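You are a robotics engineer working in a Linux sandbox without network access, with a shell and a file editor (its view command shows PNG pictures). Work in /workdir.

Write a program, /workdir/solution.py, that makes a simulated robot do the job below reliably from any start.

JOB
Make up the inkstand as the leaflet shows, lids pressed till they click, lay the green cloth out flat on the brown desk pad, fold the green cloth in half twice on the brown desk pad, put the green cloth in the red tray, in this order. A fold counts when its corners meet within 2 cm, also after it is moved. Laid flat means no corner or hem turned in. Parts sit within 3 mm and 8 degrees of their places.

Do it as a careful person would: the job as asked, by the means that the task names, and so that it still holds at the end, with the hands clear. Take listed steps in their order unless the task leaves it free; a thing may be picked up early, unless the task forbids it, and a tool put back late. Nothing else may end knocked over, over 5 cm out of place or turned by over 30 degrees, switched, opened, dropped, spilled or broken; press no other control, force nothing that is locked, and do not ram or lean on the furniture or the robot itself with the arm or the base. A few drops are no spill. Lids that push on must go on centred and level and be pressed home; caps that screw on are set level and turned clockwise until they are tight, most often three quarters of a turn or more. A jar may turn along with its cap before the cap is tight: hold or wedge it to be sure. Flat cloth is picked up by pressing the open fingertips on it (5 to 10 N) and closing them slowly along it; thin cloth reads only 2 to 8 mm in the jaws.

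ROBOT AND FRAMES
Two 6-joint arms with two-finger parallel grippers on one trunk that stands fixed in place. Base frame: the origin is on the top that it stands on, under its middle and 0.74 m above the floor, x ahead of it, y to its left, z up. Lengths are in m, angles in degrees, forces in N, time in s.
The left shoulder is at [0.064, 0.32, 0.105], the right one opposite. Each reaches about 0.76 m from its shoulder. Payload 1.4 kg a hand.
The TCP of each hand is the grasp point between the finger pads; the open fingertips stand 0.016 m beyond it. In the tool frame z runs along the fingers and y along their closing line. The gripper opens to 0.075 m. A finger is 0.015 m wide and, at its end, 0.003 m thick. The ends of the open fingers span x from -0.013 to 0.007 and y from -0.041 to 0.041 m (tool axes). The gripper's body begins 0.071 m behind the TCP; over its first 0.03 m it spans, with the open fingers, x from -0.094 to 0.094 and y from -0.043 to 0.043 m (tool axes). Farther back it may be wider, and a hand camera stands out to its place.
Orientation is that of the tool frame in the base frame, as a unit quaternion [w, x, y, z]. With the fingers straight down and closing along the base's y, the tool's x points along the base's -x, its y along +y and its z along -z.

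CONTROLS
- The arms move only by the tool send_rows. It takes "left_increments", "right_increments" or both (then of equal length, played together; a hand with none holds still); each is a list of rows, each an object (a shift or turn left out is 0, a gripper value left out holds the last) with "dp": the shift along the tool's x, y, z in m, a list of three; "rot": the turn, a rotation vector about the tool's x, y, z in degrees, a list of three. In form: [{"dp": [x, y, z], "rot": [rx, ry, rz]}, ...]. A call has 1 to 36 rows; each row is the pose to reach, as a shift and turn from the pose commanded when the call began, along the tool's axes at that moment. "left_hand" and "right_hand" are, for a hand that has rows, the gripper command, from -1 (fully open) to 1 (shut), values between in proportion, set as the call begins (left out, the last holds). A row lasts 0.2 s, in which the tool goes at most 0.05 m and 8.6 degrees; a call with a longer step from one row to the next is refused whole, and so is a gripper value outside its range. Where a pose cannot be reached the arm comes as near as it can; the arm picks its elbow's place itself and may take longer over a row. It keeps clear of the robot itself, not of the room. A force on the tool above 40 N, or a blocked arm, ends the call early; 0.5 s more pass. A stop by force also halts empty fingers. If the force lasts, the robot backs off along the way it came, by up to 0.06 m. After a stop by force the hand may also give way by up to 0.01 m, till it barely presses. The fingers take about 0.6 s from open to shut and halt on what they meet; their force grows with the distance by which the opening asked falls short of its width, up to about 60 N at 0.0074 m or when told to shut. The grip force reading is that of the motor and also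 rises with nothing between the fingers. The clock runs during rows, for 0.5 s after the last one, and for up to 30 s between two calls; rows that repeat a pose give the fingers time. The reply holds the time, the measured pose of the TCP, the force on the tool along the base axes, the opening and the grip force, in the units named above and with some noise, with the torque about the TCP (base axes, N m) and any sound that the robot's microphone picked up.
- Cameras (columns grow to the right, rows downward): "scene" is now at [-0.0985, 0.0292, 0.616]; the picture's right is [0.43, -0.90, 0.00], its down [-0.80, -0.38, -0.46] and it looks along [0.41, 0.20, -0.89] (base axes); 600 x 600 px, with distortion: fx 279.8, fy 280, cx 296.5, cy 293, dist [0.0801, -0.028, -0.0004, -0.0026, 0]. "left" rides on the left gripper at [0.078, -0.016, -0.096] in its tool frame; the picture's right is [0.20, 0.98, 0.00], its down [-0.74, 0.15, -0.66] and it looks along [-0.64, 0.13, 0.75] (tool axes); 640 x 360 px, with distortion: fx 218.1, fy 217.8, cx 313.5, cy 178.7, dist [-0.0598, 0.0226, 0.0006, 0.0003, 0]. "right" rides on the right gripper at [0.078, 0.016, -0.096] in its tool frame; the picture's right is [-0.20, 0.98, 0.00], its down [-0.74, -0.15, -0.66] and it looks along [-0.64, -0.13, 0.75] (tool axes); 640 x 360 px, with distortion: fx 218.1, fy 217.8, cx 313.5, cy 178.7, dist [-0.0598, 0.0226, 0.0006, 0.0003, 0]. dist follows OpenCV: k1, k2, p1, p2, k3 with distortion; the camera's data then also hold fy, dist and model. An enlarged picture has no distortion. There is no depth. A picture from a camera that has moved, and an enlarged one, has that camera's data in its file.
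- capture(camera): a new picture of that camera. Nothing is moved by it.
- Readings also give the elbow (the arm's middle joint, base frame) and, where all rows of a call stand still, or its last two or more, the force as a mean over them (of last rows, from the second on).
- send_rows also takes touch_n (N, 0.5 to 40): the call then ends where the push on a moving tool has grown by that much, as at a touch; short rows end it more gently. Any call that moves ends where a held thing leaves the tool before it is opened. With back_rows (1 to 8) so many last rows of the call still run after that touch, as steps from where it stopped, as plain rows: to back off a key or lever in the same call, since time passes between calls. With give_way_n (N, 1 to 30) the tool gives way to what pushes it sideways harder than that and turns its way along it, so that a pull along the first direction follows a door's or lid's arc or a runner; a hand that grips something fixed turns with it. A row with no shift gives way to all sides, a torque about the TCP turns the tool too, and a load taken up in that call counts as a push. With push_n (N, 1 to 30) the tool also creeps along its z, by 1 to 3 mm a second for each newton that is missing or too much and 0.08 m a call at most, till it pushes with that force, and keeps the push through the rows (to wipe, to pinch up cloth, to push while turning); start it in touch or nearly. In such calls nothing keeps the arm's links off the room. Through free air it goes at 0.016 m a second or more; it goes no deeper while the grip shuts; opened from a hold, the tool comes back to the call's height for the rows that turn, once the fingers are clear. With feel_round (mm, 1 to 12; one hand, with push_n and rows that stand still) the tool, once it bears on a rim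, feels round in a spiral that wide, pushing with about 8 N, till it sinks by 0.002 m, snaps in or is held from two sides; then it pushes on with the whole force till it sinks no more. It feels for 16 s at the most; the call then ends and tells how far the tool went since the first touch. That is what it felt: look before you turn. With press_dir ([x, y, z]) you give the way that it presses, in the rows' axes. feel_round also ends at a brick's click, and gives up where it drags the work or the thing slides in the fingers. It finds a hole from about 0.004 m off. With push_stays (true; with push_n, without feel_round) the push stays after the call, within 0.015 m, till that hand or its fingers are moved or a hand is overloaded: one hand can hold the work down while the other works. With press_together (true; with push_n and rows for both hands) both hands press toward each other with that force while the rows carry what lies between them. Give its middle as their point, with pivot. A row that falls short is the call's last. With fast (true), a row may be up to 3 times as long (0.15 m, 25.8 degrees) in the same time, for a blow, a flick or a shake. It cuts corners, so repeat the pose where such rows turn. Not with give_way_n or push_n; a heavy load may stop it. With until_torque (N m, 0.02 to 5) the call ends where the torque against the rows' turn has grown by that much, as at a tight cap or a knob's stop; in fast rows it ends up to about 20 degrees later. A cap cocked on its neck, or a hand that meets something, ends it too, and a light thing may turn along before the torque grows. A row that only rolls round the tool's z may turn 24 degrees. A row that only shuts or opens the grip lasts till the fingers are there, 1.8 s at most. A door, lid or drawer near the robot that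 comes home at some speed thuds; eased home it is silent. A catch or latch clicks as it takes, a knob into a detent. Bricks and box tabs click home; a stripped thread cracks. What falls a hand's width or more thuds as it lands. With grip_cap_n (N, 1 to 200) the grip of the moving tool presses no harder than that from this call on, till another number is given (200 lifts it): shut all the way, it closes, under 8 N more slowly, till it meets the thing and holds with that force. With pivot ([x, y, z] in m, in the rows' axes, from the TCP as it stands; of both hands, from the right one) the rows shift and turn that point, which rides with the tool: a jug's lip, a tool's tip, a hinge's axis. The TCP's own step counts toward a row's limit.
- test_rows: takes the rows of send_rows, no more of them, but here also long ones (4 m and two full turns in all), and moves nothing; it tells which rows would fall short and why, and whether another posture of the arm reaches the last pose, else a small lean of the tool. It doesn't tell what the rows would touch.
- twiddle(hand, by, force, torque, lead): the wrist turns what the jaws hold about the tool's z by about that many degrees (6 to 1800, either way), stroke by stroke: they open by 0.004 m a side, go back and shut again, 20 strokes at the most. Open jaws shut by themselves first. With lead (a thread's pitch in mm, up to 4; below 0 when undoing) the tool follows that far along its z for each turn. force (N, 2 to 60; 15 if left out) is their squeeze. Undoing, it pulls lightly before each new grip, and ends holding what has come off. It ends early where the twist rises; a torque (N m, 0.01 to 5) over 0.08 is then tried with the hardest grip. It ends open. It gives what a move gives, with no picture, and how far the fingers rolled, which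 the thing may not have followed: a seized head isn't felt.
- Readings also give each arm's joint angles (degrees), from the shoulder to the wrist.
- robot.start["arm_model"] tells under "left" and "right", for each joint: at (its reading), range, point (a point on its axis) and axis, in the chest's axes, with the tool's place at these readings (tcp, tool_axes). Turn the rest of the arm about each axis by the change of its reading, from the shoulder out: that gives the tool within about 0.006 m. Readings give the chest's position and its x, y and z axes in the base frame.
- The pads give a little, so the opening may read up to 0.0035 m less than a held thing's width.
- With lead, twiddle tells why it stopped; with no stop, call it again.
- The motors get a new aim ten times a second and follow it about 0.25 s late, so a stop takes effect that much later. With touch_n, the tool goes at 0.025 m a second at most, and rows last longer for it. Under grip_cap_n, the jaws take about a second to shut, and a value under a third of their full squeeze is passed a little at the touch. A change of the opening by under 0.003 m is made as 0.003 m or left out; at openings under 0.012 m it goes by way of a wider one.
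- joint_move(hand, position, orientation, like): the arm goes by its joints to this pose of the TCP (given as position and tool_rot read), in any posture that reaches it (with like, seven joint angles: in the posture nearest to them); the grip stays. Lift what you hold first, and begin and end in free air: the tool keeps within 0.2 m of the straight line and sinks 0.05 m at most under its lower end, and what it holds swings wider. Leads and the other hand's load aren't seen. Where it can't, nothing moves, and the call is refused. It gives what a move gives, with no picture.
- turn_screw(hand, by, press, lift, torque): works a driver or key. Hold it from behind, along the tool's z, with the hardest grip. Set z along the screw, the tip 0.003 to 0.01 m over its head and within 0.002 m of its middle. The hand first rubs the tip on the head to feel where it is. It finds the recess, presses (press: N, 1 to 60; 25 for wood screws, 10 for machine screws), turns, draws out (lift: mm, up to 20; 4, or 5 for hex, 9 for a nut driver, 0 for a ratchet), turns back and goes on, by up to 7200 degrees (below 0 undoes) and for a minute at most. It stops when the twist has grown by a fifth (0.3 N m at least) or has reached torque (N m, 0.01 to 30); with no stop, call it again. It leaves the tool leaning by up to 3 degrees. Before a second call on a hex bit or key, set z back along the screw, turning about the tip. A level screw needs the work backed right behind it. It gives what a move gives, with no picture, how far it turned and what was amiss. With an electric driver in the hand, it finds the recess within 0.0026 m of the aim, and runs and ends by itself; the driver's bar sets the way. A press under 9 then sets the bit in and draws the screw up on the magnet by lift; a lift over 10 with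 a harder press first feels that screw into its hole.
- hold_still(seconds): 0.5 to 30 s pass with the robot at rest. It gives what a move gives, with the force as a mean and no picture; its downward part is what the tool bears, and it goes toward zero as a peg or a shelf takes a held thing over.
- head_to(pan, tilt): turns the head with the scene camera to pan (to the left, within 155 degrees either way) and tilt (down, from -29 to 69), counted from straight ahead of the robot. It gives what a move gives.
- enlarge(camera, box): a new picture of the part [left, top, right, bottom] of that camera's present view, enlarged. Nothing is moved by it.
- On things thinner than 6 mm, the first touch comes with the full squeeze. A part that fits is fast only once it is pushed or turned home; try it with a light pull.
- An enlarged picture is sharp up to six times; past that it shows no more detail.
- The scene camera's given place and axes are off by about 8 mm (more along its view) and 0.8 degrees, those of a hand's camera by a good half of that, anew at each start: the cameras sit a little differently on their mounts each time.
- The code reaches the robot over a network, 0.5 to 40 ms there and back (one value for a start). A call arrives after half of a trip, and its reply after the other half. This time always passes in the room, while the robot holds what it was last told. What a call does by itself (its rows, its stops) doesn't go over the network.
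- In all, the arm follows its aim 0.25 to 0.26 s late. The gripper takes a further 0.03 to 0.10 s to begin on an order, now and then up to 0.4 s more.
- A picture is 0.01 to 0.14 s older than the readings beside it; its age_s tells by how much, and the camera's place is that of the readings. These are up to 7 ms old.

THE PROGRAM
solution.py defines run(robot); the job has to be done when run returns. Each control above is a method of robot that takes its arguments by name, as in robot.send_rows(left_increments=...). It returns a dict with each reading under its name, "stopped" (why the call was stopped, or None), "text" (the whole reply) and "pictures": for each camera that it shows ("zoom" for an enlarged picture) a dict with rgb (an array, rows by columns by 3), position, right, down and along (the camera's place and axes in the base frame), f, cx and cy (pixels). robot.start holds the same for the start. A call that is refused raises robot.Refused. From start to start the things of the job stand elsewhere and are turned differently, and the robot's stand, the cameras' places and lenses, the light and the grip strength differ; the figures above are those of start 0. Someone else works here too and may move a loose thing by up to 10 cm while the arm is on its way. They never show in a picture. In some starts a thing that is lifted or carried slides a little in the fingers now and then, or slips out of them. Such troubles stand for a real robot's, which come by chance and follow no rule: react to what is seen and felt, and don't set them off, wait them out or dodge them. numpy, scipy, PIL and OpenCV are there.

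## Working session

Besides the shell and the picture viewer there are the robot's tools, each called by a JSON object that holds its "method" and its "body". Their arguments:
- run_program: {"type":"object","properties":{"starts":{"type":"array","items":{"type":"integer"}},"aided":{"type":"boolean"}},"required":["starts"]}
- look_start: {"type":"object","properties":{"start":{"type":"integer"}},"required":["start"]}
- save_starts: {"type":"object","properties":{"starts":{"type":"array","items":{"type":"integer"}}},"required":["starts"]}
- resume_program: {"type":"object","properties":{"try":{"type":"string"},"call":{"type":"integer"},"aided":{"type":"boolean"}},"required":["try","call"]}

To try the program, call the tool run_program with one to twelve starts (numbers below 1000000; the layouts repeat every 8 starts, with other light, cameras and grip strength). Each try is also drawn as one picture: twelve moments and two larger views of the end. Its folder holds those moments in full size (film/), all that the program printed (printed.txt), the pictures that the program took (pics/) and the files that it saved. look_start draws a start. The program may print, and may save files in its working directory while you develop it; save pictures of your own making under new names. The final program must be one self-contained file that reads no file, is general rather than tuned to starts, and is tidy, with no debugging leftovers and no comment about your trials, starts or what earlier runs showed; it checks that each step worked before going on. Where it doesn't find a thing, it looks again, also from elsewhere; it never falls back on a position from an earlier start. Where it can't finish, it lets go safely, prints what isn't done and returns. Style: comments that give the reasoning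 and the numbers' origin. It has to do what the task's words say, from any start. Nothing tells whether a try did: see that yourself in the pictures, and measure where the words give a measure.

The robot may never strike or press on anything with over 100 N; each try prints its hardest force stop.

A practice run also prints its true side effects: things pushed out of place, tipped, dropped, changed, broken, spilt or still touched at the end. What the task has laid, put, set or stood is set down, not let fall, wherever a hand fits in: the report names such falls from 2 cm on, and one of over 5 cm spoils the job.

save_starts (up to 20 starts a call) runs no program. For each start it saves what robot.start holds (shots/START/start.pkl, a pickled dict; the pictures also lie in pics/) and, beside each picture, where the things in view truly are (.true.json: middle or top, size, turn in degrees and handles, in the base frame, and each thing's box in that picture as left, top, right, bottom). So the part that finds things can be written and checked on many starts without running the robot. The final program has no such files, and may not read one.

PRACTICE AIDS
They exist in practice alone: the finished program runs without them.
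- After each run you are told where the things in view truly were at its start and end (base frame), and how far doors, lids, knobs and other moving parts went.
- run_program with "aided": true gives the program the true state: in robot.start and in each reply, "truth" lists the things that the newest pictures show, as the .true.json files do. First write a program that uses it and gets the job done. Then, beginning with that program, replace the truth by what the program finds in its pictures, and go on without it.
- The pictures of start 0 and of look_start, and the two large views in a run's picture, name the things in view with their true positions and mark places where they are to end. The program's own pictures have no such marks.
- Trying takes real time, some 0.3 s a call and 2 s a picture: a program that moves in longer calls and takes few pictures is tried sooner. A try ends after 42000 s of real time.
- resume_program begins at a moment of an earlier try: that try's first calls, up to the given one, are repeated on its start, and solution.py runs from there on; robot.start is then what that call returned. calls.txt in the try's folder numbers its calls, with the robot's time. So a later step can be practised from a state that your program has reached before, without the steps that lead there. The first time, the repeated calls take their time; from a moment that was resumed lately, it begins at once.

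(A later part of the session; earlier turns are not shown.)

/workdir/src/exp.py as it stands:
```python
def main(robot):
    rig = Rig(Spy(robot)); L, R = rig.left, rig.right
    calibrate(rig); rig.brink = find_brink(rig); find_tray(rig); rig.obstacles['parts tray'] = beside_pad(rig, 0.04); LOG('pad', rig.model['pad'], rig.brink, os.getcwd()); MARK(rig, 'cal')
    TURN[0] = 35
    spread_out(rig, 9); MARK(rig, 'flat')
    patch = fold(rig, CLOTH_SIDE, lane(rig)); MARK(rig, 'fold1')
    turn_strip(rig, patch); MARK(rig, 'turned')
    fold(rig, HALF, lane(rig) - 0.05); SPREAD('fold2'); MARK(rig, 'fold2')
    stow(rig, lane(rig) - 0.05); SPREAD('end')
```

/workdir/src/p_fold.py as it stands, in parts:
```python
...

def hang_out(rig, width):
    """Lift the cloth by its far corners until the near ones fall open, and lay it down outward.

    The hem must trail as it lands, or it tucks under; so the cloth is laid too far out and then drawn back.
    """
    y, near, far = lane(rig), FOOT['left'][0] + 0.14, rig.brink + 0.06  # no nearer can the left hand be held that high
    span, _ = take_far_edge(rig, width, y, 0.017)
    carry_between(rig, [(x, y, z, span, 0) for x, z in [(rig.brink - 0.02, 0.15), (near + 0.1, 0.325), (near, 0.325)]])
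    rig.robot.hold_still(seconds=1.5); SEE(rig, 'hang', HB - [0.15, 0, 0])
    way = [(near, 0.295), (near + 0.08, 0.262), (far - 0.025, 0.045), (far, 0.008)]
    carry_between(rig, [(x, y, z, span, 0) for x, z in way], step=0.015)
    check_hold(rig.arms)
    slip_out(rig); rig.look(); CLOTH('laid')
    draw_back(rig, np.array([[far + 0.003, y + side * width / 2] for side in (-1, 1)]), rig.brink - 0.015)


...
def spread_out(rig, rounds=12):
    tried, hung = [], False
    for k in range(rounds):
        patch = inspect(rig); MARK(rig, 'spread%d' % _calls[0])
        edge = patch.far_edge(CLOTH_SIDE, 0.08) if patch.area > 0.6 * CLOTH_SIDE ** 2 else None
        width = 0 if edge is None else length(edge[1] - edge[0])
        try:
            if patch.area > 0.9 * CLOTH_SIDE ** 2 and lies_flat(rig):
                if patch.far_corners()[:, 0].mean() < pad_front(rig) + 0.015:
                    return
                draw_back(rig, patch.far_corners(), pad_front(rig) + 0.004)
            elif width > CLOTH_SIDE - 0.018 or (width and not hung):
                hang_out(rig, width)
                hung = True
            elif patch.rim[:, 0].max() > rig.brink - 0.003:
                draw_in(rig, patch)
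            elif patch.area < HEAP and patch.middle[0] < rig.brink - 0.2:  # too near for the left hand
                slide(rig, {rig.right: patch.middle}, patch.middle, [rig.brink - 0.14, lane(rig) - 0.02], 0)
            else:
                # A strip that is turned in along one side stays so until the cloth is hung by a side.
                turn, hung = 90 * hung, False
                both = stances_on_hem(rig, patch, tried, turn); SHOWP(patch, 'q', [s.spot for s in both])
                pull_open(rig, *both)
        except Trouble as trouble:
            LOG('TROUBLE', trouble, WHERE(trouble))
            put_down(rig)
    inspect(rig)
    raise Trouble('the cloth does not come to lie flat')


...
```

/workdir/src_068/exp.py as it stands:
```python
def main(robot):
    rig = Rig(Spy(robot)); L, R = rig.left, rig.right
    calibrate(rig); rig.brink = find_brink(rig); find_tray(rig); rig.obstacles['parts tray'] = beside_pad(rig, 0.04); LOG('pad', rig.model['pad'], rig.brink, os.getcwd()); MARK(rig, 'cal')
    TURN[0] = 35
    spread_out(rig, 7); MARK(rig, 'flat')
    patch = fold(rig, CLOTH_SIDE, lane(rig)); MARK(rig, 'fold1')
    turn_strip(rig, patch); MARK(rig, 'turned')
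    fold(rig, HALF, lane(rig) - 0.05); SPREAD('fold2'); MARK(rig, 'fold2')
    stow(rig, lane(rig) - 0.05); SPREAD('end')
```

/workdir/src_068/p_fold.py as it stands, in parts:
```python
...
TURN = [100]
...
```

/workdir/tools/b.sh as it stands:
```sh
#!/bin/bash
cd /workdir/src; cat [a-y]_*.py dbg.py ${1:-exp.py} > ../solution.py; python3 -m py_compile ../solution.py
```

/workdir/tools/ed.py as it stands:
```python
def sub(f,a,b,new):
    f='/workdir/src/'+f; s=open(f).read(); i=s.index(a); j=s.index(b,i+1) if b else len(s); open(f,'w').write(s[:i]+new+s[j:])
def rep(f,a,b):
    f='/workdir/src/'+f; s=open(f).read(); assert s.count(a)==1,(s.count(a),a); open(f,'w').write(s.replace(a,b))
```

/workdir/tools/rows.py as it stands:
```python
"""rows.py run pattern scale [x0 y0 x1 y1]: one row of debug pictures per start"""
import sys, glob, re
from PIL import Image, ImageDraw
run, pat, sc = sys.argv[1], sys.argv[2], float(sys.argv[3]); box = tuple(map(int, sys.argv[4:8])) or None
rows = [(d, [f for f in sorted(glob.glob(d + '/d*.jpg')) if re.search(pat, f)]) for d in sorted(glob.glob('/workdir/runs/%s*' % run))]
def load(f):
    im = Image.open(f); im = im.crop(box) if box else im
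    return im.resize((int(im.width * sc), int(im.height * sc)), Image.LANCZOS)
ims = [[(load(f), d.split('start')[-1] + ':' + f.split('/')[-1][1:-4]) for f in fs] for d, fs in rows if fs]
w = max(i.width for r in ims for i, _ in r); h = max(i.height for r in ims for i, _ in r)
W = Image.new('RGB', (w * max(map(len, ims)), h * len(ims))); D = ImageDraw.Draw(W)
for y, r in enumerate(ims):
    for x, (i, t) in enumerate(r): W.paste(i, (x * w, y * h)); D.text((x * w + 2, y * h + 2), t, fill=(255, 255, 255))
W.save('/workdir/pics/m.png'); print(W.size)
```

```bash
cd /workdir && python3 - <<'E'
exec(open('tools/ed.py').read())
rep('p_fold.py',"""                hang_out(rig, width)
                hung = True
""","""                hung = True
                hang_out(rig, width)
""")
rep('exp.py',"    TURN[0] = 35\n    spread_out(rig, 9)","    spread_out(rig, 10)")
E
tools/b.sh
```

```text
(no output)
```

{"method": "run_program", "body": {"starts": [16,17,18,19,20,21,22,23], "aided": true}}

```text
start 16: the program ran to its end; ended at 650 s after 374 calls; force stops 0; side effects: none; picture: runs/073_start16/film.png
truly, at the start (base frame, m): inkstand base middle [0.11, 0.538, 0.015], turned 94.0 degrees; inkwell middle [0.278, 0.631, 0.027], turned 97.0 degrees; pen socket middle [0.375, 0.525, 0.022], turned 92.0 degrees; desk pen middle [0.355, 0.474, 0.066], turned 92.0 degrees; inkwell middle [0.35, 0.634, 0.027], turned 88.0 degrees; pen socket middle [0.259, 0.522, 0.022], turned 92.0 degrees; desk pen middle [0.283, 0.471, 0.066], turned 92.0 degrees; sand shaker middle [0.317, 0.524, 0.028], turned 92.0 degrees; inkwell lid middle [0.351, 0.574, 0.015], turned 92.0 degrees; inkwell lid middle [0.279, 0.571, 0.015], turned 92.0 degrees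; green cloth middle [0.185, 0.217, 0.025], its own corners [[0.276, 0.157, 0.006], [0.256, 0.236, 0.001], [0.128, 0.3, 0.001], [0.152, 0.144, 0.001]], 18% lying open; brown desk pad top [0.2, 0.215, 0.0], turned 90.0 degrees; red tray inside top [0.235, -0.137, 0.005], turned 90.0 degrees; inkstand leaflet middle [-0.139, 0.569, 0.133], turned 78.0 degrees; red tray middle [0.235, -0.137, 0.011], turned 90.0 degrees; inkstand parts tray middle [0.316, 0.558, 0.019], turned 92.0 degrees
truly, at the end (base frame, m): inkstand base middle [0.11, 0.538, 0.015], turned 94.0 degrees; inkwell middle [0.298, 0.631, 0.027], turned 106.0 degrees; pen socket middle [0.411, 0.542, 0.022], turned 101.0 degrees; desk pen middle [0.398, 0.491, 0.066], turned 92.0 degrees; inkwell middle [0.368, 0.645, 0.027], turned 97.0 degrees; pen socket middle [0.297, 0.52, 0.022], turned 101.0 degrees; desk pen middle [0.329, 0.474, 0.066], turned 101.0 degrees; sand shaker middle [0.354, 0.531, 0.028], turned 101.0 degrees; inkwell lid middle [0.38, 0.586, 0.015], turned 101.0 degrees; inkwell lid middle [0.309, 0.572, 0.015], turned 101.0 degrees; green cloth middle [0.209, -0.147, 0.011], its own corners [[0.293, -0.093, 0.014], [0.301, -0.069, 0.012], [0.305, -0.069, 0.007], [0.228, -0.171, 0.006]], 29% lying open; brown desk pad top [0.2, 0.215, 0.0], turned 90.0 degrees; red tray inside top [0.235, -0.137, 0.005], turned 90.0 degrees; red tray middle [0.235, -0.137, 0.011], turned 90.0 degrees; inkstand parts tray middle [0.348, 0.565, 0.019], turned 101.0 degrees

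start 17: the program ran to its end; ended at 819 s after 477 calls; force stops 0; side effects: none; picture: runs/073_start17/film.png
truly, at the start (base frame, m): inkstand base middle [0.113, 0.559, 0.015], turned 86.0 degrees; inkwell middle [0.294, 0.633, 0.027], turned 88.0 degrees; pen socket middle [0.374, 0.513, 0.022], turned 83.0 degrees; desk pen middle [0.346, 0.465, 0.066], turned 83.0 degrees; inkwell middle [0.366, 0.624, 0.027], turned 79.0 degrees; pen socket middle [0.26, 0.527, 0.022], turned 83.0 degrees; desk pen middle [0.273, 0.477, 0.066], turned 82.0 degrees; sand shaker middle [0.317, 0.52, 0.028], turned 83.0 degrees; inkwell lid middle [0.358, 0.564, 0.015], turned 83.0 degrees; inkwell lid middle [0.287, 0.573, 0.015], turned 83.0 degrees; green cloth middle [0.185, 0.217, 0.025], its own corners [[0.276, 0.157, 0.006], [0.256, 0.236, 0.001], [0.128, 0.3, 0.001], [0.152, 0.144, 0.001]], 18% lying open; brown desk pad top [0.2, 0.215, 0.0], turned 90.0 degrees; red tray inside top [0.264, -0.156, 0.005], turned 95.0 degrees; red tray middle [0.264, -0.156, 0.011], turned 95.0 degrees; inkstand parts tray middle [0.321, 0.554, 0.019], turned 83.0 degrees; inkstand leaflet middle [-0.153, 0.447, 0.133], turned 82.0 degrees
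truly, at the end (base frame, m): inkstand base middle [0.113, 0.559, 0.015], turned 86.0 degrees; inkwell middle [0.294, 0.633, 0.027], turned 88.0 degrees; pen socket middle [0.374, 0.513, 0.022], turned 83.0 degrees; desk pen middle [0.345, 0.467, 0.066], turned 83.0 degrees; inkwell middle [0.366, 0.624, 0.027], turned 79.0 degrees; pen socket middle [0.26, 0.527, 0.022], turned 83.0 degrees; desk pen middle [0.273, 0.477, 0.066], turned 82.0 degrees; sand shaker middle [0.317, 0.52, 0.028], turned 83.0 degrees; inkwell lid middle [0.358, 0.564, 0.015], turned 83.0 degrees; inkwell lid middle [0.287, 0.573, 0.015], turned 83.0 degrees; green cloth middle [0.265, -0.155, 0.011], its own corners [[0.334, -0.071, 0.006], [0.321, -0.066, 0.006], [0.329, -0.082, 0.008], [0.319, -0.078, 0.008]], 26% lying open; brown desk pad top [0.2, 0.215, 0.0], turned 90.0 degrees; red tray inside top [0.264, -0.156, 0.005], turned 95.0 degrees; red tray middle [0.264, -0.156, 0.011], turned 95.0 degrees; inkstand parts tray middle [0.321, 0.554, 0.019], turned 83.0 degrees

start 18: the program ran to its end; ended at 865 s after 491 calls; force stops 0; side effects: none; picture: runs/073_start18/film.png
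truly, at the start (base frame, m): inkstand base middle [0.108, 0.549, 0.015], turned 91.0 degrees; inkwell middle [0.267, 0.623, 0.027], turned 97.0 degrees; pen socket middle [0.364, 0.516, 0.022], turned 92.0 degrees; desk pen middle [0.344, 0.465, 0.066], turned 92.0 degrees; inkwell middle [0.339, 0.625, 0.027], turned 88.0 degrees; pen socket middle [0.249, 0.513, 0.022], turned 92.0 degrees; desk pen middle [0.272, 0.463, 0.066], turned 92.0 degrees; sand shaker middle [0.307, 0.515, 0.028], turned 92.0 degrees; inkwell lid middle [0.341, 0.565, 0.015], turned 92.0 degrees; inkwell lid middle [0.269, 0.563, 0.015], turned 92.0 degrees; green cloth middle [0.185, 0.217, 0.025], its own corners [[0.276, 0.157, 0.006], [0.256, 0.236, 0.001], [0.128, 0.3, 0.001], [0.152, 0.144, 0.001]], 18% lying open; brown desk pad top [0.2, 0.215, 0.0], turned 90.0 degrees; red tray inside top [0.275, -0.128, 0.005], turned 69.0 degrees; red tray middle [0.275, -0.128, 0.011], turned 69.0 degrees; inkstand leaflet middle [-0.145, 0.495, 0.133], turned 89.0 degrees; inkstand parts tray middle [0.306, 0.549, 0.019], turned 92.0 degrees
truly, at the end (base frame, m): inkstand base middle [0.108, 0.549, 0.015], turned 91.0 degrees; inkwell middle [0.267, 0.623, 0.027], turned 97.0 degrees; pen socket middle [0.364, 0.516, 0.022], turned 92.0 degrees; desk pen middle [0.344, 0.465, 0.066], turned 92.0 degrees; inkwell middle [0.339, 0.625, 0.027], turned 88.0 degrees; pen socket middle [0.249, 0.513, 0.022], turned 92.0 degrees; desk pen middle [0.272, 0.463, 0.066], turned 92.0 degrees; sand shaker middle [0.307, 0.515, 0.028], turned 92.0 degrees; inkwell lid middle [0.341, 0.565, 0.015], turned 92.0 degrees; inkwell lid middle [0.269, 0.563, 0.015], turned 92.0 degrees; green cloth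 middle [0.279, -0.133, 0.009], its own corners [[0.352, -0.057, 0.009], [0.374, -0.077, 0.013], [0.375, -0.09, 0.01], [0.369, -0.108, 0.01]], 27% lying open; brown desk pad top [0.2, 0.215, 0.0], turned 90.0 degrees; red tray inside top [0.275, -0.128, 0.005], turned 69.0 degrees; inkstand parts tray middle [0.306, 0.549, 0.019], turned 92.0 degrees; red tray middle [0.275, -0.128, 0.011], turned 69.0 degrees

start 19: the program ran to its end; ended at 648 s after 383 calls; force stops 0; side effects: none; picture: runs/073_start19/film.png
truly, at the start (base frame, m): inkstand base middle [0.092, 0.551, 0.015], turned 105.0 degrees; inkwell middle [0.281, 0.644, 0.027], turned 92.0 degrees; pen socket middle [0.368, 0.53, 0.022], turned 87.0 degrees; desk pen middle [0.344, 0.481, 0.066], turned 87.0 degrees; inkwell middle [0.353, 0.64, 0.027], turned 83.0 degrees; pen socket middle [0.253, 0.537, 0.022], turned 87.0 degrees; desk pen middle [0.272, 0.485, 0.066], turned 87.0 degrees; sand shaker middle [0.311, 0.534, 0.028], turned 87.0 degrees; inkwell lid middle [0.349, 0.581, 0.015], turned 87.0 degrees; inkwell lid middle [0.278, 0.584, 0.015], turned 87.0 degrees; green cloth middle [0.185, 0.217, 0.025], its own corners [[0.276, 0.157, 0.006], [0.256, 0.236, 0.001], [0.128, 0.3, 0.001], [0.152, 0.144, 0.001]], 18% lying open; brown desk pad top [0.2, 0.215, 0.0], turned 90.0 degrees; red tray inside top [0.245, -0.132, 0.005], turned 84.0 degrees; inkstand parts tray middle [0.313, 0.568, 0.019], turned 87.0 degrees; red tray middle [0.245, -0.132, 0.011], turned 84.0 degrees; inkstand leaflet middle [-0.14, 0.514, 0.133], turned 88.0 degrees
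truly, at the end (base frame, m): inkstand base middle [0.092, 0.551, 0.015], turned 105.0 degrees; pen socket middle [0.368, 0.53, 0.022], turned 87.0 degrees; desk pen middle [0.344, 0.481, 0.066], turned 87.0 degrees; desk pen middle [0.272, 0.485, 0.066], turned 87.0 degrees; green cloth middle [0.247, -0.128, 0.008], its own corners [[0.332, -0.069, 0.008], [0.334, -0.064, 0.006], [0.326, -0.058, 0.006], [0.324, -0.069, 0.009]], 26% lying open; brown desk pad top [0.2, 0.215, 0.0], turned 90.0 degrees; red tray inside top [0.245, -0.132, 0.005], turned 84.0 degrees; red tray middle [0.245, -0.132, 0.011], turned 84.0 degrees; inkstand parts tray middle [0.313, 0.568, 0.019], turned 87.0 degrees

start 20: the program ran to its end; ended at 632 s after 368 calls; force stops 0; side effects: none; picture: runs/073_start20/film.png
truly, at the start (base frame, m): inkstand base middle [0.097, 0.565, 0.015], turned 79.0 degrees; inkwell middle [0.264, 0.61, 0.027], turned 95.0 degrees; pen socket middle [0.358, 0.501, 0.022], turned 90.0 degrees; desk pen middle [0.336, 0.45, 0.066], turned 90.0 degrees; inkwell middle [0.336, 0.61, 0.027], turned 86.0 degrees; pen socket middle [0.242, 0.501, 0.022], turned 90.0 degrees; desk pen middle [0.264, 0.45, 0.066], turned 90.0 degrees; sand shaker middle [0.3, 0.501, 0.028], turned 90.0 degrees; inkwell lid middle [0.336, 0.55, 0.015], turned 90.0 degrees; inkwell lid middle [0.264, 0.55, 0.015], turned 90.0 degrees; green cloth middle [0.185, 0.217, 0.025], its own corners [[0.276, 0.157, 0.006], [0.256, 0.236, 0.001], [0.128, 0.3, 0.001], [0.152, 0.144, 0.001]], 18% lying open; brown desk pad top [0.2, 0.215, 0.0], turned 90.0 degrees; red tray inside top [0.287, -0.12, 0.005], turned 97.0 degrees; red tray middle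 [0.287, -0.12, 0.011], turned 97.0 degrees; inkstand leaflet middle [-0.144, 0.504, 0.133], turned 88.0 degrees; inkstand parts tray middle [0.3, 0.535, 0.019], turned 90.0 degrees
truly, at the end (base frame, m): inkstand base middle [0.097, 0.565, 0.015], turned 79.0 degrees; inkwell middle [0.264, 0.61, 0.027], turned 95.0 degrees; pen socket middle [0.358, 0.501, 0.022], turned 90.0 degrees; desk pen middle [0.336, 0.45, 0.066], turned 90.0 degrees; inkwell middle [0.336, 0.61, 0.027], turned 86.0 degrees; pen socket middle [0.242, 0.501, 0.022], turned 90.0 degrees; desk pen middle [0.264, 0.45, 0.066], turned 90.0 degrees; sand shaker middle [0.3, 0.501, 0.028], turned 90.0 degrees; inkwell lid middle [0.336, 0.55, 0.015], turned 90.0 degrees; inkwell lid middle [0.264, 0.55, 0.015], turned 90.0 degrees; green cloth middle [0.29, -0.119, 0.01], its own corners [[0.351, -0.039, 0.008], [0.354, -0.041, 0.01], [0.354, -0.035, 0.006], [0.379, -0.065, 0.006]], 27% lying open; brown desk pad top [0.2, 0.215, 0.0], turned 90.0 degrees; red tray inside top [0.287, -0.12, 0.005], turned 97.0 degrees; inkstand parts tray middle [0.3, 0.535, 0.019], turned 90.0 degrees; red tray middle [0.287, -0.12, 0.011], turned 97.0 degrees

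start 21: the program ran to its end; ended at 790 s after 445 calls; force stops 0; side effects: none; picture: runs/073_start21/film.png
truly, at the start (base frame, m): inkstand base middle [0.112, 0.537, 0.015], turned 93.0 degrees; inkwell middle [0.264, 0.61, 0.027], turned 95.0 degrees; pen socket middle [0.358, 0.501, 0.022], turned 90.0 degrees; desk pen middle [0.336, 0.45, 0.066], turned 90.0 degrees; inkwell middle [0.336, 0.61, 0.027], turned 86.0 degrees; pen socket middle [0.242, 0.501, 0.022], turned 90.0 degrees; desk pen middle [0.264, 0.45, 0.066], turned 90.0 degrees; sand shaker middle [0.3, 0.501, 0.028], turned 90.0 degrees; inkwell lid middle [0.336, 0.55, 0.015], turned 90.0 degrees; inkwell lid middle [0.264, 0.55, 0.015], turned 90.0 degrees; green cloth middle [0.185, 0.217, 0.025], its own corners [[0.276, 0.157, 0.006], [0.256, 0.236, 0.001], [0.128, 0.3, 0.001], [0.152, 0.144, 0.001]], 18% lying open; brown desk pad top [0.2, 0.215, 0.0], turned 90.0 degrees; red tray inside top [0.273, -0.152, 0.005], turned 83.0 degrees; inkstand parts tray middle [0.3, 0.535, 0.019], turned 90.0 degrees; red tray middle [0.273, -0.152, 0.011], turned 83.0 degrees; inkstand leaflet middle [-0.114, 0.584, 0.133], turned 88.0 degrees
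truly, at the end (base frame, m): inkstand base middle [0.112, 0.537, 0.015], turned 93.0 degrees; inkwell middle [0.264, 0.61, 0.027], turned 95.0 degrees; inkwell middle [0.336, 0.61, 0.027], turned 86.0 degrees; pen socket middle [0.242, 0.501, 0.022], turned 90.0 degrees; desk pen middle [0.264, 0.45, 0.066], turned 90.0 degrees; sand shaker middle [0.3, 0.501, 0.028], turned 90.0 degrees; inkwell lid middle [0.336, 0.55, 0.015], turned 90.0 degrees; inkwell lid middle [0.264, 0.55, 0.015], turned 90.0 degrees; green cloth middle [0.301, 0.155, 0.002], its own corners [[0.149, 0.239, 0.001], [0.461, 0.227, -0.007], [0.464, 0.217, -0.001], [0.15, 0.234, 0.002]], 51% lying open; brown desk pad top [0.2, 0.215, 0.0], turned 90.0 degrees; red tray inside top [0.273, -0.152, 0.005], turned 83.0 degrees; red tray middle [0.273, -0.152, 0.011], turned 83.0 degrees; inkstand parts tray middle [0.3, 0.535, 0.019], turned 90.0 degrees

start 22: the program ran to its end; ended at 895 s after 523 calls; force stops 0; side effects: none; picture: runs/073_start22/film.png
truly, at the start (base frame, m): inkstand base middle [0.123, 0.567, 0.015], turned 90.0 degrees; inkwell middle [0.281, 0.623, 0.027], turned 93.0 degrees; pen socket middle [0.371, 0.512, 0.022], turned 88.0 degrees; desk pen middle [0.348, 0.461, 0.066], turned 88.0 degrees; inkwell middle [0.353, 0.621, 0.027], turned 84.0 degrees; pen socket middle [0.256, 0.515, 0.022], turned 88.0 degrees; desk pen middle [0.276, 0.463, 0.066], turned 88.0 degrees; sand shaker middle [0.314, 0.513, 0.028], turned 88.0 degrees; inkwell lid middle [0.351, 0.561, 0.015], turned 88.0 degrees; inkwell lid middle [0.279, 0.563, 0.015], turned 88.0 degrees; green cloth middle [0.185, 0.217, 0.025], its own corners [[0.276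, 0.157, 0.006], [0.256, 0.236, 0.001], [0.128, 0.3, 0.001], [0.152, 0.144, 0.001]], 18% lying open; brown desk pad top [0.2, 0.215, 0.0], turned 90.0 degrees; red tray inside top [0.269, -0.143, 0.005], turned 74.0 degrees; inkstand parts tray middle [0.315, 0.547, 0.019], turned 88.0 degrees; red tray middle [0.269, -0.143, 0.011], turned 74.0 degrees; inkstand leaflet middle [-0.158, 0.525, 0.133], turned 80.0 degrees
truly, at the end (base frame, m): inkstand base middle [0.123, 0.567, 0.015], turned 90.0 degrees; inkwell middle [0.281, 0.623, 0.027], turned 93.0 degrees; pen socket middle [0.371, 0.512, 0.022], turned 88.0 degrees; desk pen middle [0.348, 0.461, 0.066], turned 88.0 degrees; inkwell middle [0.353, 0.621, 0.027], turned 84.0 degrees; pen socket middle [0.256, 0.515, 0.022], turned 88.0 degrees; desk pen middle [0.276, 0.463, 0.066], turned 88.0 degrees; sand shaker middle [0.314, 0.513, 0.028], turned 88.0 degrees; inkwell lid middle [0.351, 0.561, 0.015], turned 88.0 degrees; inkwell lid middle [0.279, 0.563, 0.015], turned 88.0 degrees; green cloth middle [0.408, 0.202, -0.037], its own corners [[0.298, 0.034, 0.001], [0.279, 0.346, 0.001], [0.443, 0.361, -0.135], [0.452, 0.06, -0.161]], 55% lying open; brown desk pad top [0.2, 0.215, 0.0], turned 90.0 degrees; red tray inside top [0.269, -0.143, 0.005], turned 74.0 degrees; red tray middle [0.269, -0.143, 0.011], turned 74.0 degrees; inkstand parts tray middle [0.315, 0.547, 0.019], turned 88.0 degrees

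start 23: the program ran to its end; ended at 651 s after 377 calls; force stops 0; side effects: none; picture: runs/073_start23/film.png
truly, at the start (base frame, m): inkstand base middle [0.102, 0.561, 0.015], turned 79.0 degrees; inkwell middle [0.264, 0.61, 0.027], turned 95.0 degrees; pen socket middle [0.358, 0.501, 0.022], turned 90.0 degrees; desk pen middle [0.336, 0.45, 0.066], turned 90.0 degrees; inkwell middle [0.336, 0.61, 0.027], turned 86.0 degrees; pen socket middle [0.242, 0.501, 0.022], turned 90.0 degrees; desk pen middle [0.264, 0.45, 0.066], turned 90.0 degrees; sand shaker middle [0.3, 0.501, 0.028], turned 90.0 degrees; inkwell lid middle [0.336, 0.55, 0.015], turned 90.0 degrees; inkwell lid middle [0.264, 0.55, 0.015], turned 90.0 degrees; green cloth middle [0.185, 0.217, 0.025], its own corners [[0.276, 0.157, 0.006], [0.256, 0.236, 0.001], [0.128, 0.3, 0.001], [0.152, 0.144, 0.001]], 18% lying open; brown desk pad top [0.2, 0.215, 0.0], turned 90.0 degrees; red tray inside top [0.303, -0.144, 0.005], turned 93.0 degrees; red tray middle [0.303, -0.144, 0.011], turned 93.0 degrees; inkstand parts tray middle [0.3, 0.535, 0.019], turned 90.0 degrees; inkstand leaflet middle [-0.151, 0.446, 0.133], turned 94.0 degrees
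truly, at the end (base frame, m): inkstand base middle [0.102, 0.561, 0.015], turned 79.0 degrees; inkwell middle [0.264, 0.61, 0.027], turned 95.0 degrees; pen socket middle [0.358, 0.501, 0.022], turned 90.0 degrees; desk pen middle [0.336, 0.45, 0.066], turned 90.0 degrees; inkwell middle [0.336, 0.61, 0.027], turned 86.0 degrees; pen socket middle [0.242, 0.501, 0.022], turned 90.0 degrees; desk pen middle [0.264, 0.45, 0.066], turned 90.0 degrees; sand shaker middle [0.3, 0.501, 0.028], turned 90.0 degrees; inkwell lid middle [0.336, 0.55, 0.015], turned 90.0 degrees; inkwell lid middle [0.264, 0.55, 0.015], turned 90.0 degrees; green cloth middle [0.198, 0.19, 0.009], its own corners [[0.3, 0.32, 0.001], [0.31, 0.032, 0.001], [0.198, 0.09, 0.013], [0.103, 0.297, 0.009]], 50% lying open; brown desk pad top [0.2, 0.215, 0.0], turned 90.0 degrees; red tray inside top [0.303, -0.144, 0.005], turned 93.0 degrees; red tray middle [0.303, -0.144, 0.011], turned 93.0 degrees; inkstand parts tray middle [0.3, 0.535, 0.019], turned 90.0 degrees
```

```bash
cd /workdir; cp -r src src_073; grep -E "TROUBLE|>>|tight|FAILED|oblong|SPREAD|MARK (flat|fold|turn)" runs/073_start*/log.txt | cut -c10-230 | sed 's/.log.txt//'; python3 tools/rows.py 073 '_q|_flat' 0.4 50 20 520 430
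```

```text
start16:[72 102s] TROUBLE the left arm finds no clear way ['pull_open', 'pinch', 'set_down', 'go', 'way']
start16:[88 130s] TROUBLE the left arm finds no clear way ['pull_open', 'pinch', 'set_down', 'go', 'way']
start16:[103 163s] TROUBLE the left arm finds no clear way ['pull_open', 'pinch', 'set_down', 'go', 'way']
start16:[208 356s] oblong off [ 8.  3.  4. -4.] blunt [2. 6. 3. 1.] ragged 5 skew 0.6 [0.2836 0.21  ]
start16:[227 392s] oblong off [ 8.  5.  4. -2.] blunt [3. 7. 2. 2.] ragged 6 skew 0.8 [0.2616 0.2054]
start16:[227 392s] MARK flat
start16:[265 456s]    >> send_rows ['the left wrist leant on something, up to 30 N']
start16:[267 457s]    >> send_rows ['the left wrist leant on something, up to 26 N']
start16:[268 459s]    >> send_rows ['the left wrist leant on something, up to 6 N']
start16:[273 467s] oblong off [11.  3.  0. -2.] blunt [1. 4. 4. 2.] ragged 6 skew 0.0 [0.3342 0.2112]
start16:[273 467s] MARK fold1
start16:[284 495s] MARK turned
start16:[332 577s] oblong off [19.  1. -0. -1.] blunt [1. 3. 2. 2.] ragged 15 skew -1.6 [0.3182 0.1586]
start16:[332 577s] SPREAD fold2 29 [[2, -17, 5], [1, 11, 2], [10, 9, -4], [-12, -2, -4]] [0.393 0.223 0.005] 0.029
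start16:[332 577s] MARK fold2
start16:[374 650s] SPREAD end 128 [[11, 8, 4], [19, 32, 2], [23, 32, -3], [-54, -70, -4]] [ 0.282 -0.1    0.01 ] 0.037
start17:[73 104s] TROUBLE the arms would meet ['pull_open', 'pinch', 'set_down', 'travel']
start17:[97 145s]    >> send_rows ['stopped in row 1 (left hand): the held thing left the tool; the commanded pose is now the measured one']
start17:[239 399s] oblong off [-54.   2.   8.   4.] blunt [ 4.  3. 10.  6.] ragged 12 skew 4.3 [0.2745 0.2175]
start17:[298 506s] oblong off [ 5. -1.  7. -0.] blunt [6. 3. 2. 6.] ragged 4 skew -0.4 [0.2889 0.2125]
start17:[317 542s] oblong off [4. 4. 7. 1.] blunt [7. 2. 1. 3.] ragged 6 skew 0.1 [0.2579 0.2057]
start17:[317 542s] MARK flat
start17:[363 614s] oblong off [10.  1.  5. -1.] blunt [3. 2. 5. 1.] ragged 3 skew 2.0 [0.3119 0.2074]
start17:[363 614s] MARK fold1
start17:[373 641s] MARK turned
start17:[435 746s] oblong off [ 3. -9.  7. -1.] blunt [4. 5. 1. 8.] ragged 7 skew 2.4 [0.3103 0.1531]
start17:[435 746s] SPREAD fold2 23 [[10, 3, -2], [-6, 12, -2], [0, -11, 2], [-5, -4, 1]] [0.386 0.222 0.003] 0.034
start17:[435 746s] MARK fold2
start17:[477 819s] SPREAD end 18 [[8, 3, -1], [-5, 8, -1], [3, -8, 1], [-7, -4, 1]] [ 0.326 -0.074  0.007] 0.028
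start18:[93 138s] TROUBLE the arms would meet ['pull_open', 'tauten', 'carry_between', 'carry', 'travel']
start18:[134 225s]    >> send_rows ['stopped in row 11 (left hand): the held thing left the tool; the commanded pose is now the measured one']
start18:[134 225s] TROUBLE stopped in row 11 (left hand): the held thing left the tool; the commanded pose is now the measured one ['pull_open', 'tauten', 'carry', 'travel', 'play']
start18:[156 272s]    >> send_rows ['right hand out of reach, approached as far as the arm can: row 4 (row 4: the arm would meet the other arm; short by 0.015 m and 7.0 degrees)']
start18:[156 272s] TROUBLE a pose was out of reach ['pull_open', 'pinch', 'set_down', 'travel', 'play']
start18:[157 272s]    >> send_rows ['right hand out of reach, approached as far as the arm can: row 1 (row 1: the arm would meet the other arm; short by 0.02 m and 0.0 degrees)']
start18:[326 576s] oblong off [4. 1. 2. 0.] blunt [2. 4. 4. 1.] ragged 9 skew 0.0 [0.2757 0.2063]
start18:[345 612s] oblong off [ 4.  1.  2. -3.] blunt [4. 2. 4. 1.] ragged 9 skew -0.2 [0.2594 0.2035]
start18:[345 612s] MARK flat
start18:[391 683s] oblong off [9. 1. 6. 0.] blunt [ 3.  3. 10.  1.] ragged 9 skew 2.5 [0.3128 0.1961]
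start18:[391 683s] MARK fold1
start18:[401 709s] MARK turned
start18:[449 791s] oblong off [-1.  3. 23.  2.] blunt [ 2.  2. 16. 18.] ragged 16 skew -0.8 [0.3185 0.1593]
start18:[449 791s] SPREAD fold2 54 [[-20, 21, -3], [6, 5, 0], [3, -2, 1], [12, -23, 1]] [0.388 0.23  0.004] 0.025
start18:[449 791s] MARK fold2
start18:[491 864s] SPREAD end 54 [[-16, 26, -2], [7, 6, 2], [8, -7, -1], [2, -25, -1]] [ 0.368 -0.083  0.01 ] 0.029
start19:[69 98s] tight [array([0.2594, 0.1385, 0.0125])] [19. 29. -7.] 9 room 0.58
start19:[218 360s] oblong off [11.  5.  3.  1.] blunt [4. 3. 0. 3.] ragged 5 skew -0.7 [0.2934 0.2107]
start19:[237 396s] oblong off [13.  7.  3.  1.] blunt [5. 3. 0. 2.] ragged 4 skew -0.4 [0.2709 0.204 ]
start19:[237 396s] MARK flat
start19:[283 470s] oblong off [11.  1.  4.  2.] blunt [2. 2. 1. 1.] ragged 4 skew 0.4 [0.3409 0.1845]
start19:[283 470s] MARK fold1
start19:[293 496s] MARK turned
start19:[341 576s] oblong off [ 3.  9.  9. -7.] blunt [2. 4. 1. 7.] ragged 5 skew -1.2 [0.3251 0.1538]
start19:[341 576s] SPREAD fold2 18 [[0, -3, -1], [6, 2, -2], [-4, 8, -2], [-2, -8, 6]] [0.381 0.235 0.003] 0.018
start19:[341 576s] MARK fold2
start19:[383 648s] SPREAD end 13 [[3, -4, 1], [5, 1, -1], [-3, 7, -1], [-5, -4, 2]] [ 0.329 -0.065  0.007] 0.018
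start20:[203 342s] oblong off [ 0.  2.  3. -0.] blunt [7. 2. 6. 6.] ragged 5 skew -0.9 [0.2876 0.1978]
start20:[222 378s] oblong off [ 3.  5.  6. -4.] blunt [5. 3. 6. 6.] ragged 5 skew -1.2 [0.2636 0.1995]
start20:[222 378s] MARK flat
start20:[268 453s] oblong off [ 9.  3.  4. -1.] blunt [1. 3. 2. 3.] ragged 4 skew -0.4 [0.3157 0.1917]
start20:[268 453s] MARK fold1
start20:[278 479s] MARK turned
start20:[326 560s] oblong off [7. 7. 7. 2.] blunt [ 2.  3.  2. 20.] ragged 16 skew -3.3 [0.3075 0.1439]
start20:[326 560s] SPREAD fold2 38 [[-10, 6, 1], [-7, 1, 2], [-3, 9, -2], [20, -17, -2]] [0.372 0.22  0.003] 0.026
start20:[326 560s] MARK fold2
start20:[368 632s] SPREAD end 39 [[-9, 6, 1], [-6, 4, 3], [-6, 10, -1], [20, -20, -1]] [ 0.36  -0.045  0.008] 0.027
start21:[70 98s]    >> send_rows ['stopped in row 4 (right hand): the held thing left the tool; the commanded pose is now the measured one']
start21:[70 98s] TROUBLE stopped in row 4 (right hand): the held thing left the tool; the commanded pose is now the measured one ['pull_open', 'pinch', 'move', 'follow', 'play']
start21:[175 290s] oblong off [-26.   1. -31.  -0.] blunt [4. 6. 3. 2.] ragged 5 skew -1.3 [0.2828 0.2076]
start21:[233 405s] oblong off [-29.  -3. -10.   6.] blunt [7. 6. 3. 4.] ragged 18 skew -0.5 [0.2884 0.202 ]
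start21:[292 512s] oblong off [  4. -31.   1.   8.] blunt [3. 2. 1. 9.] ragged 15 skew -3.8 [0.3003 0.2247]
start21:[351 616s] oblong off [10.  2. -1. -4.] blunt [2. 2. 2. 2.] ragged 5 skew -0.2 [0.2846 0.2095]
start21:[370 652s] oblong off [10.  3.  3. -5.] blunt [2. 2. 2. 2.] ragged 6 skew -0.0 [0.2592 0.2022]
start21:[370 652s] MARK flat
start21:[416 725s] oblong off [11.  2.  3. -2.] blunt [3. 3. 4. 1.] ragged 4 skew 2.2 [0.3265 0.2027]
start21:[416 725s] MARK fold1
start21:[425 750s] MARK turned
start21:[445 790s] FAILED Trouble('the arms would meet') [('main', 2282), ('fold', 2128), ('take_far_edge', 1968), ('scoop', 1882), ('travel', 829)]
start22:[83 120s] TROUBLE a hand does not hold the cloth ['pull_open', 'pinch', 'check_hold']
start22:[112 170s] TROUBLE a hand does not hold the cloth ['pull_open', 'pinch', 'check_hold']
start22:[149 236s] TROUBLE the arms would meet ['pull_open', 'tauten', 'carry_between', 'carry', 'travel']
start22:[172 286s]    >> send_rows ['stopped in row 1 (right hand): the held thing left the tool; the commanded pose is now the measured one']
start22:[312 535s] oblong off [  9. -14.   2. -30.] blunt [6. 2. 1. 2.] ragged 11 skew 0.5 [0.3091 0.2091]
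start22:[371 640s] oblong off [  9. -23.   2. -16.] blunt [6. 2. 2. 4.] ragged 10 skew -1.6 [0.3064 0.2076]
start22:[443 765s] TROUBLE the cloth does not slide ['hang_out', 'take_far_edge']
start22:[519 892s] TROUBLE the cloth does not slide ['hang_out', 'take_far_edge']
start22:[523 895s] FAILED Trouble('the cloth does not come to lie flat') [('main', 2279), ('spread_out', 2119)]
start23:[69 99s]    >> send_rows ['stopped in row 1 (right hand): the held thing left the tool; the commanded pose is now the measured one']
start23:[84 123s] TROUBLE a hand does not hold the cloth ['pull_open', 'pinch', 'check_hold']
start23:[113 168s] TROUBLE a hand does not hold the cloth ['pull_open', 'pinch', 'check_hold']
start23:[276 464s]    >> send_rows ["right hand out of reach, approached as far as the arm can: row 1 (row 1: the arm can't take that pose from this posture; short by 0.0 m and 3.0 degrees)"]
start23:[328 558s] tight [array([0.2123, 0.2539, 0.08  ])] [19. -5. -6.] 9 room 0.40
start23:[328 558s] TROUBLE the arms have no room ['pull_open', 'pinch', 'set_down', 'compromise']
start23:[352 603s]    >> send_rows ['stopped in row 1 (left hand): the held thing left the tool; the commanded pose is now the measured one']
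start23:[377 651s] FAILED Trouble('the cloth does not come to lie flat') [('main', 2279), ('spread_out', 2119)]
(1692, 1312)
```

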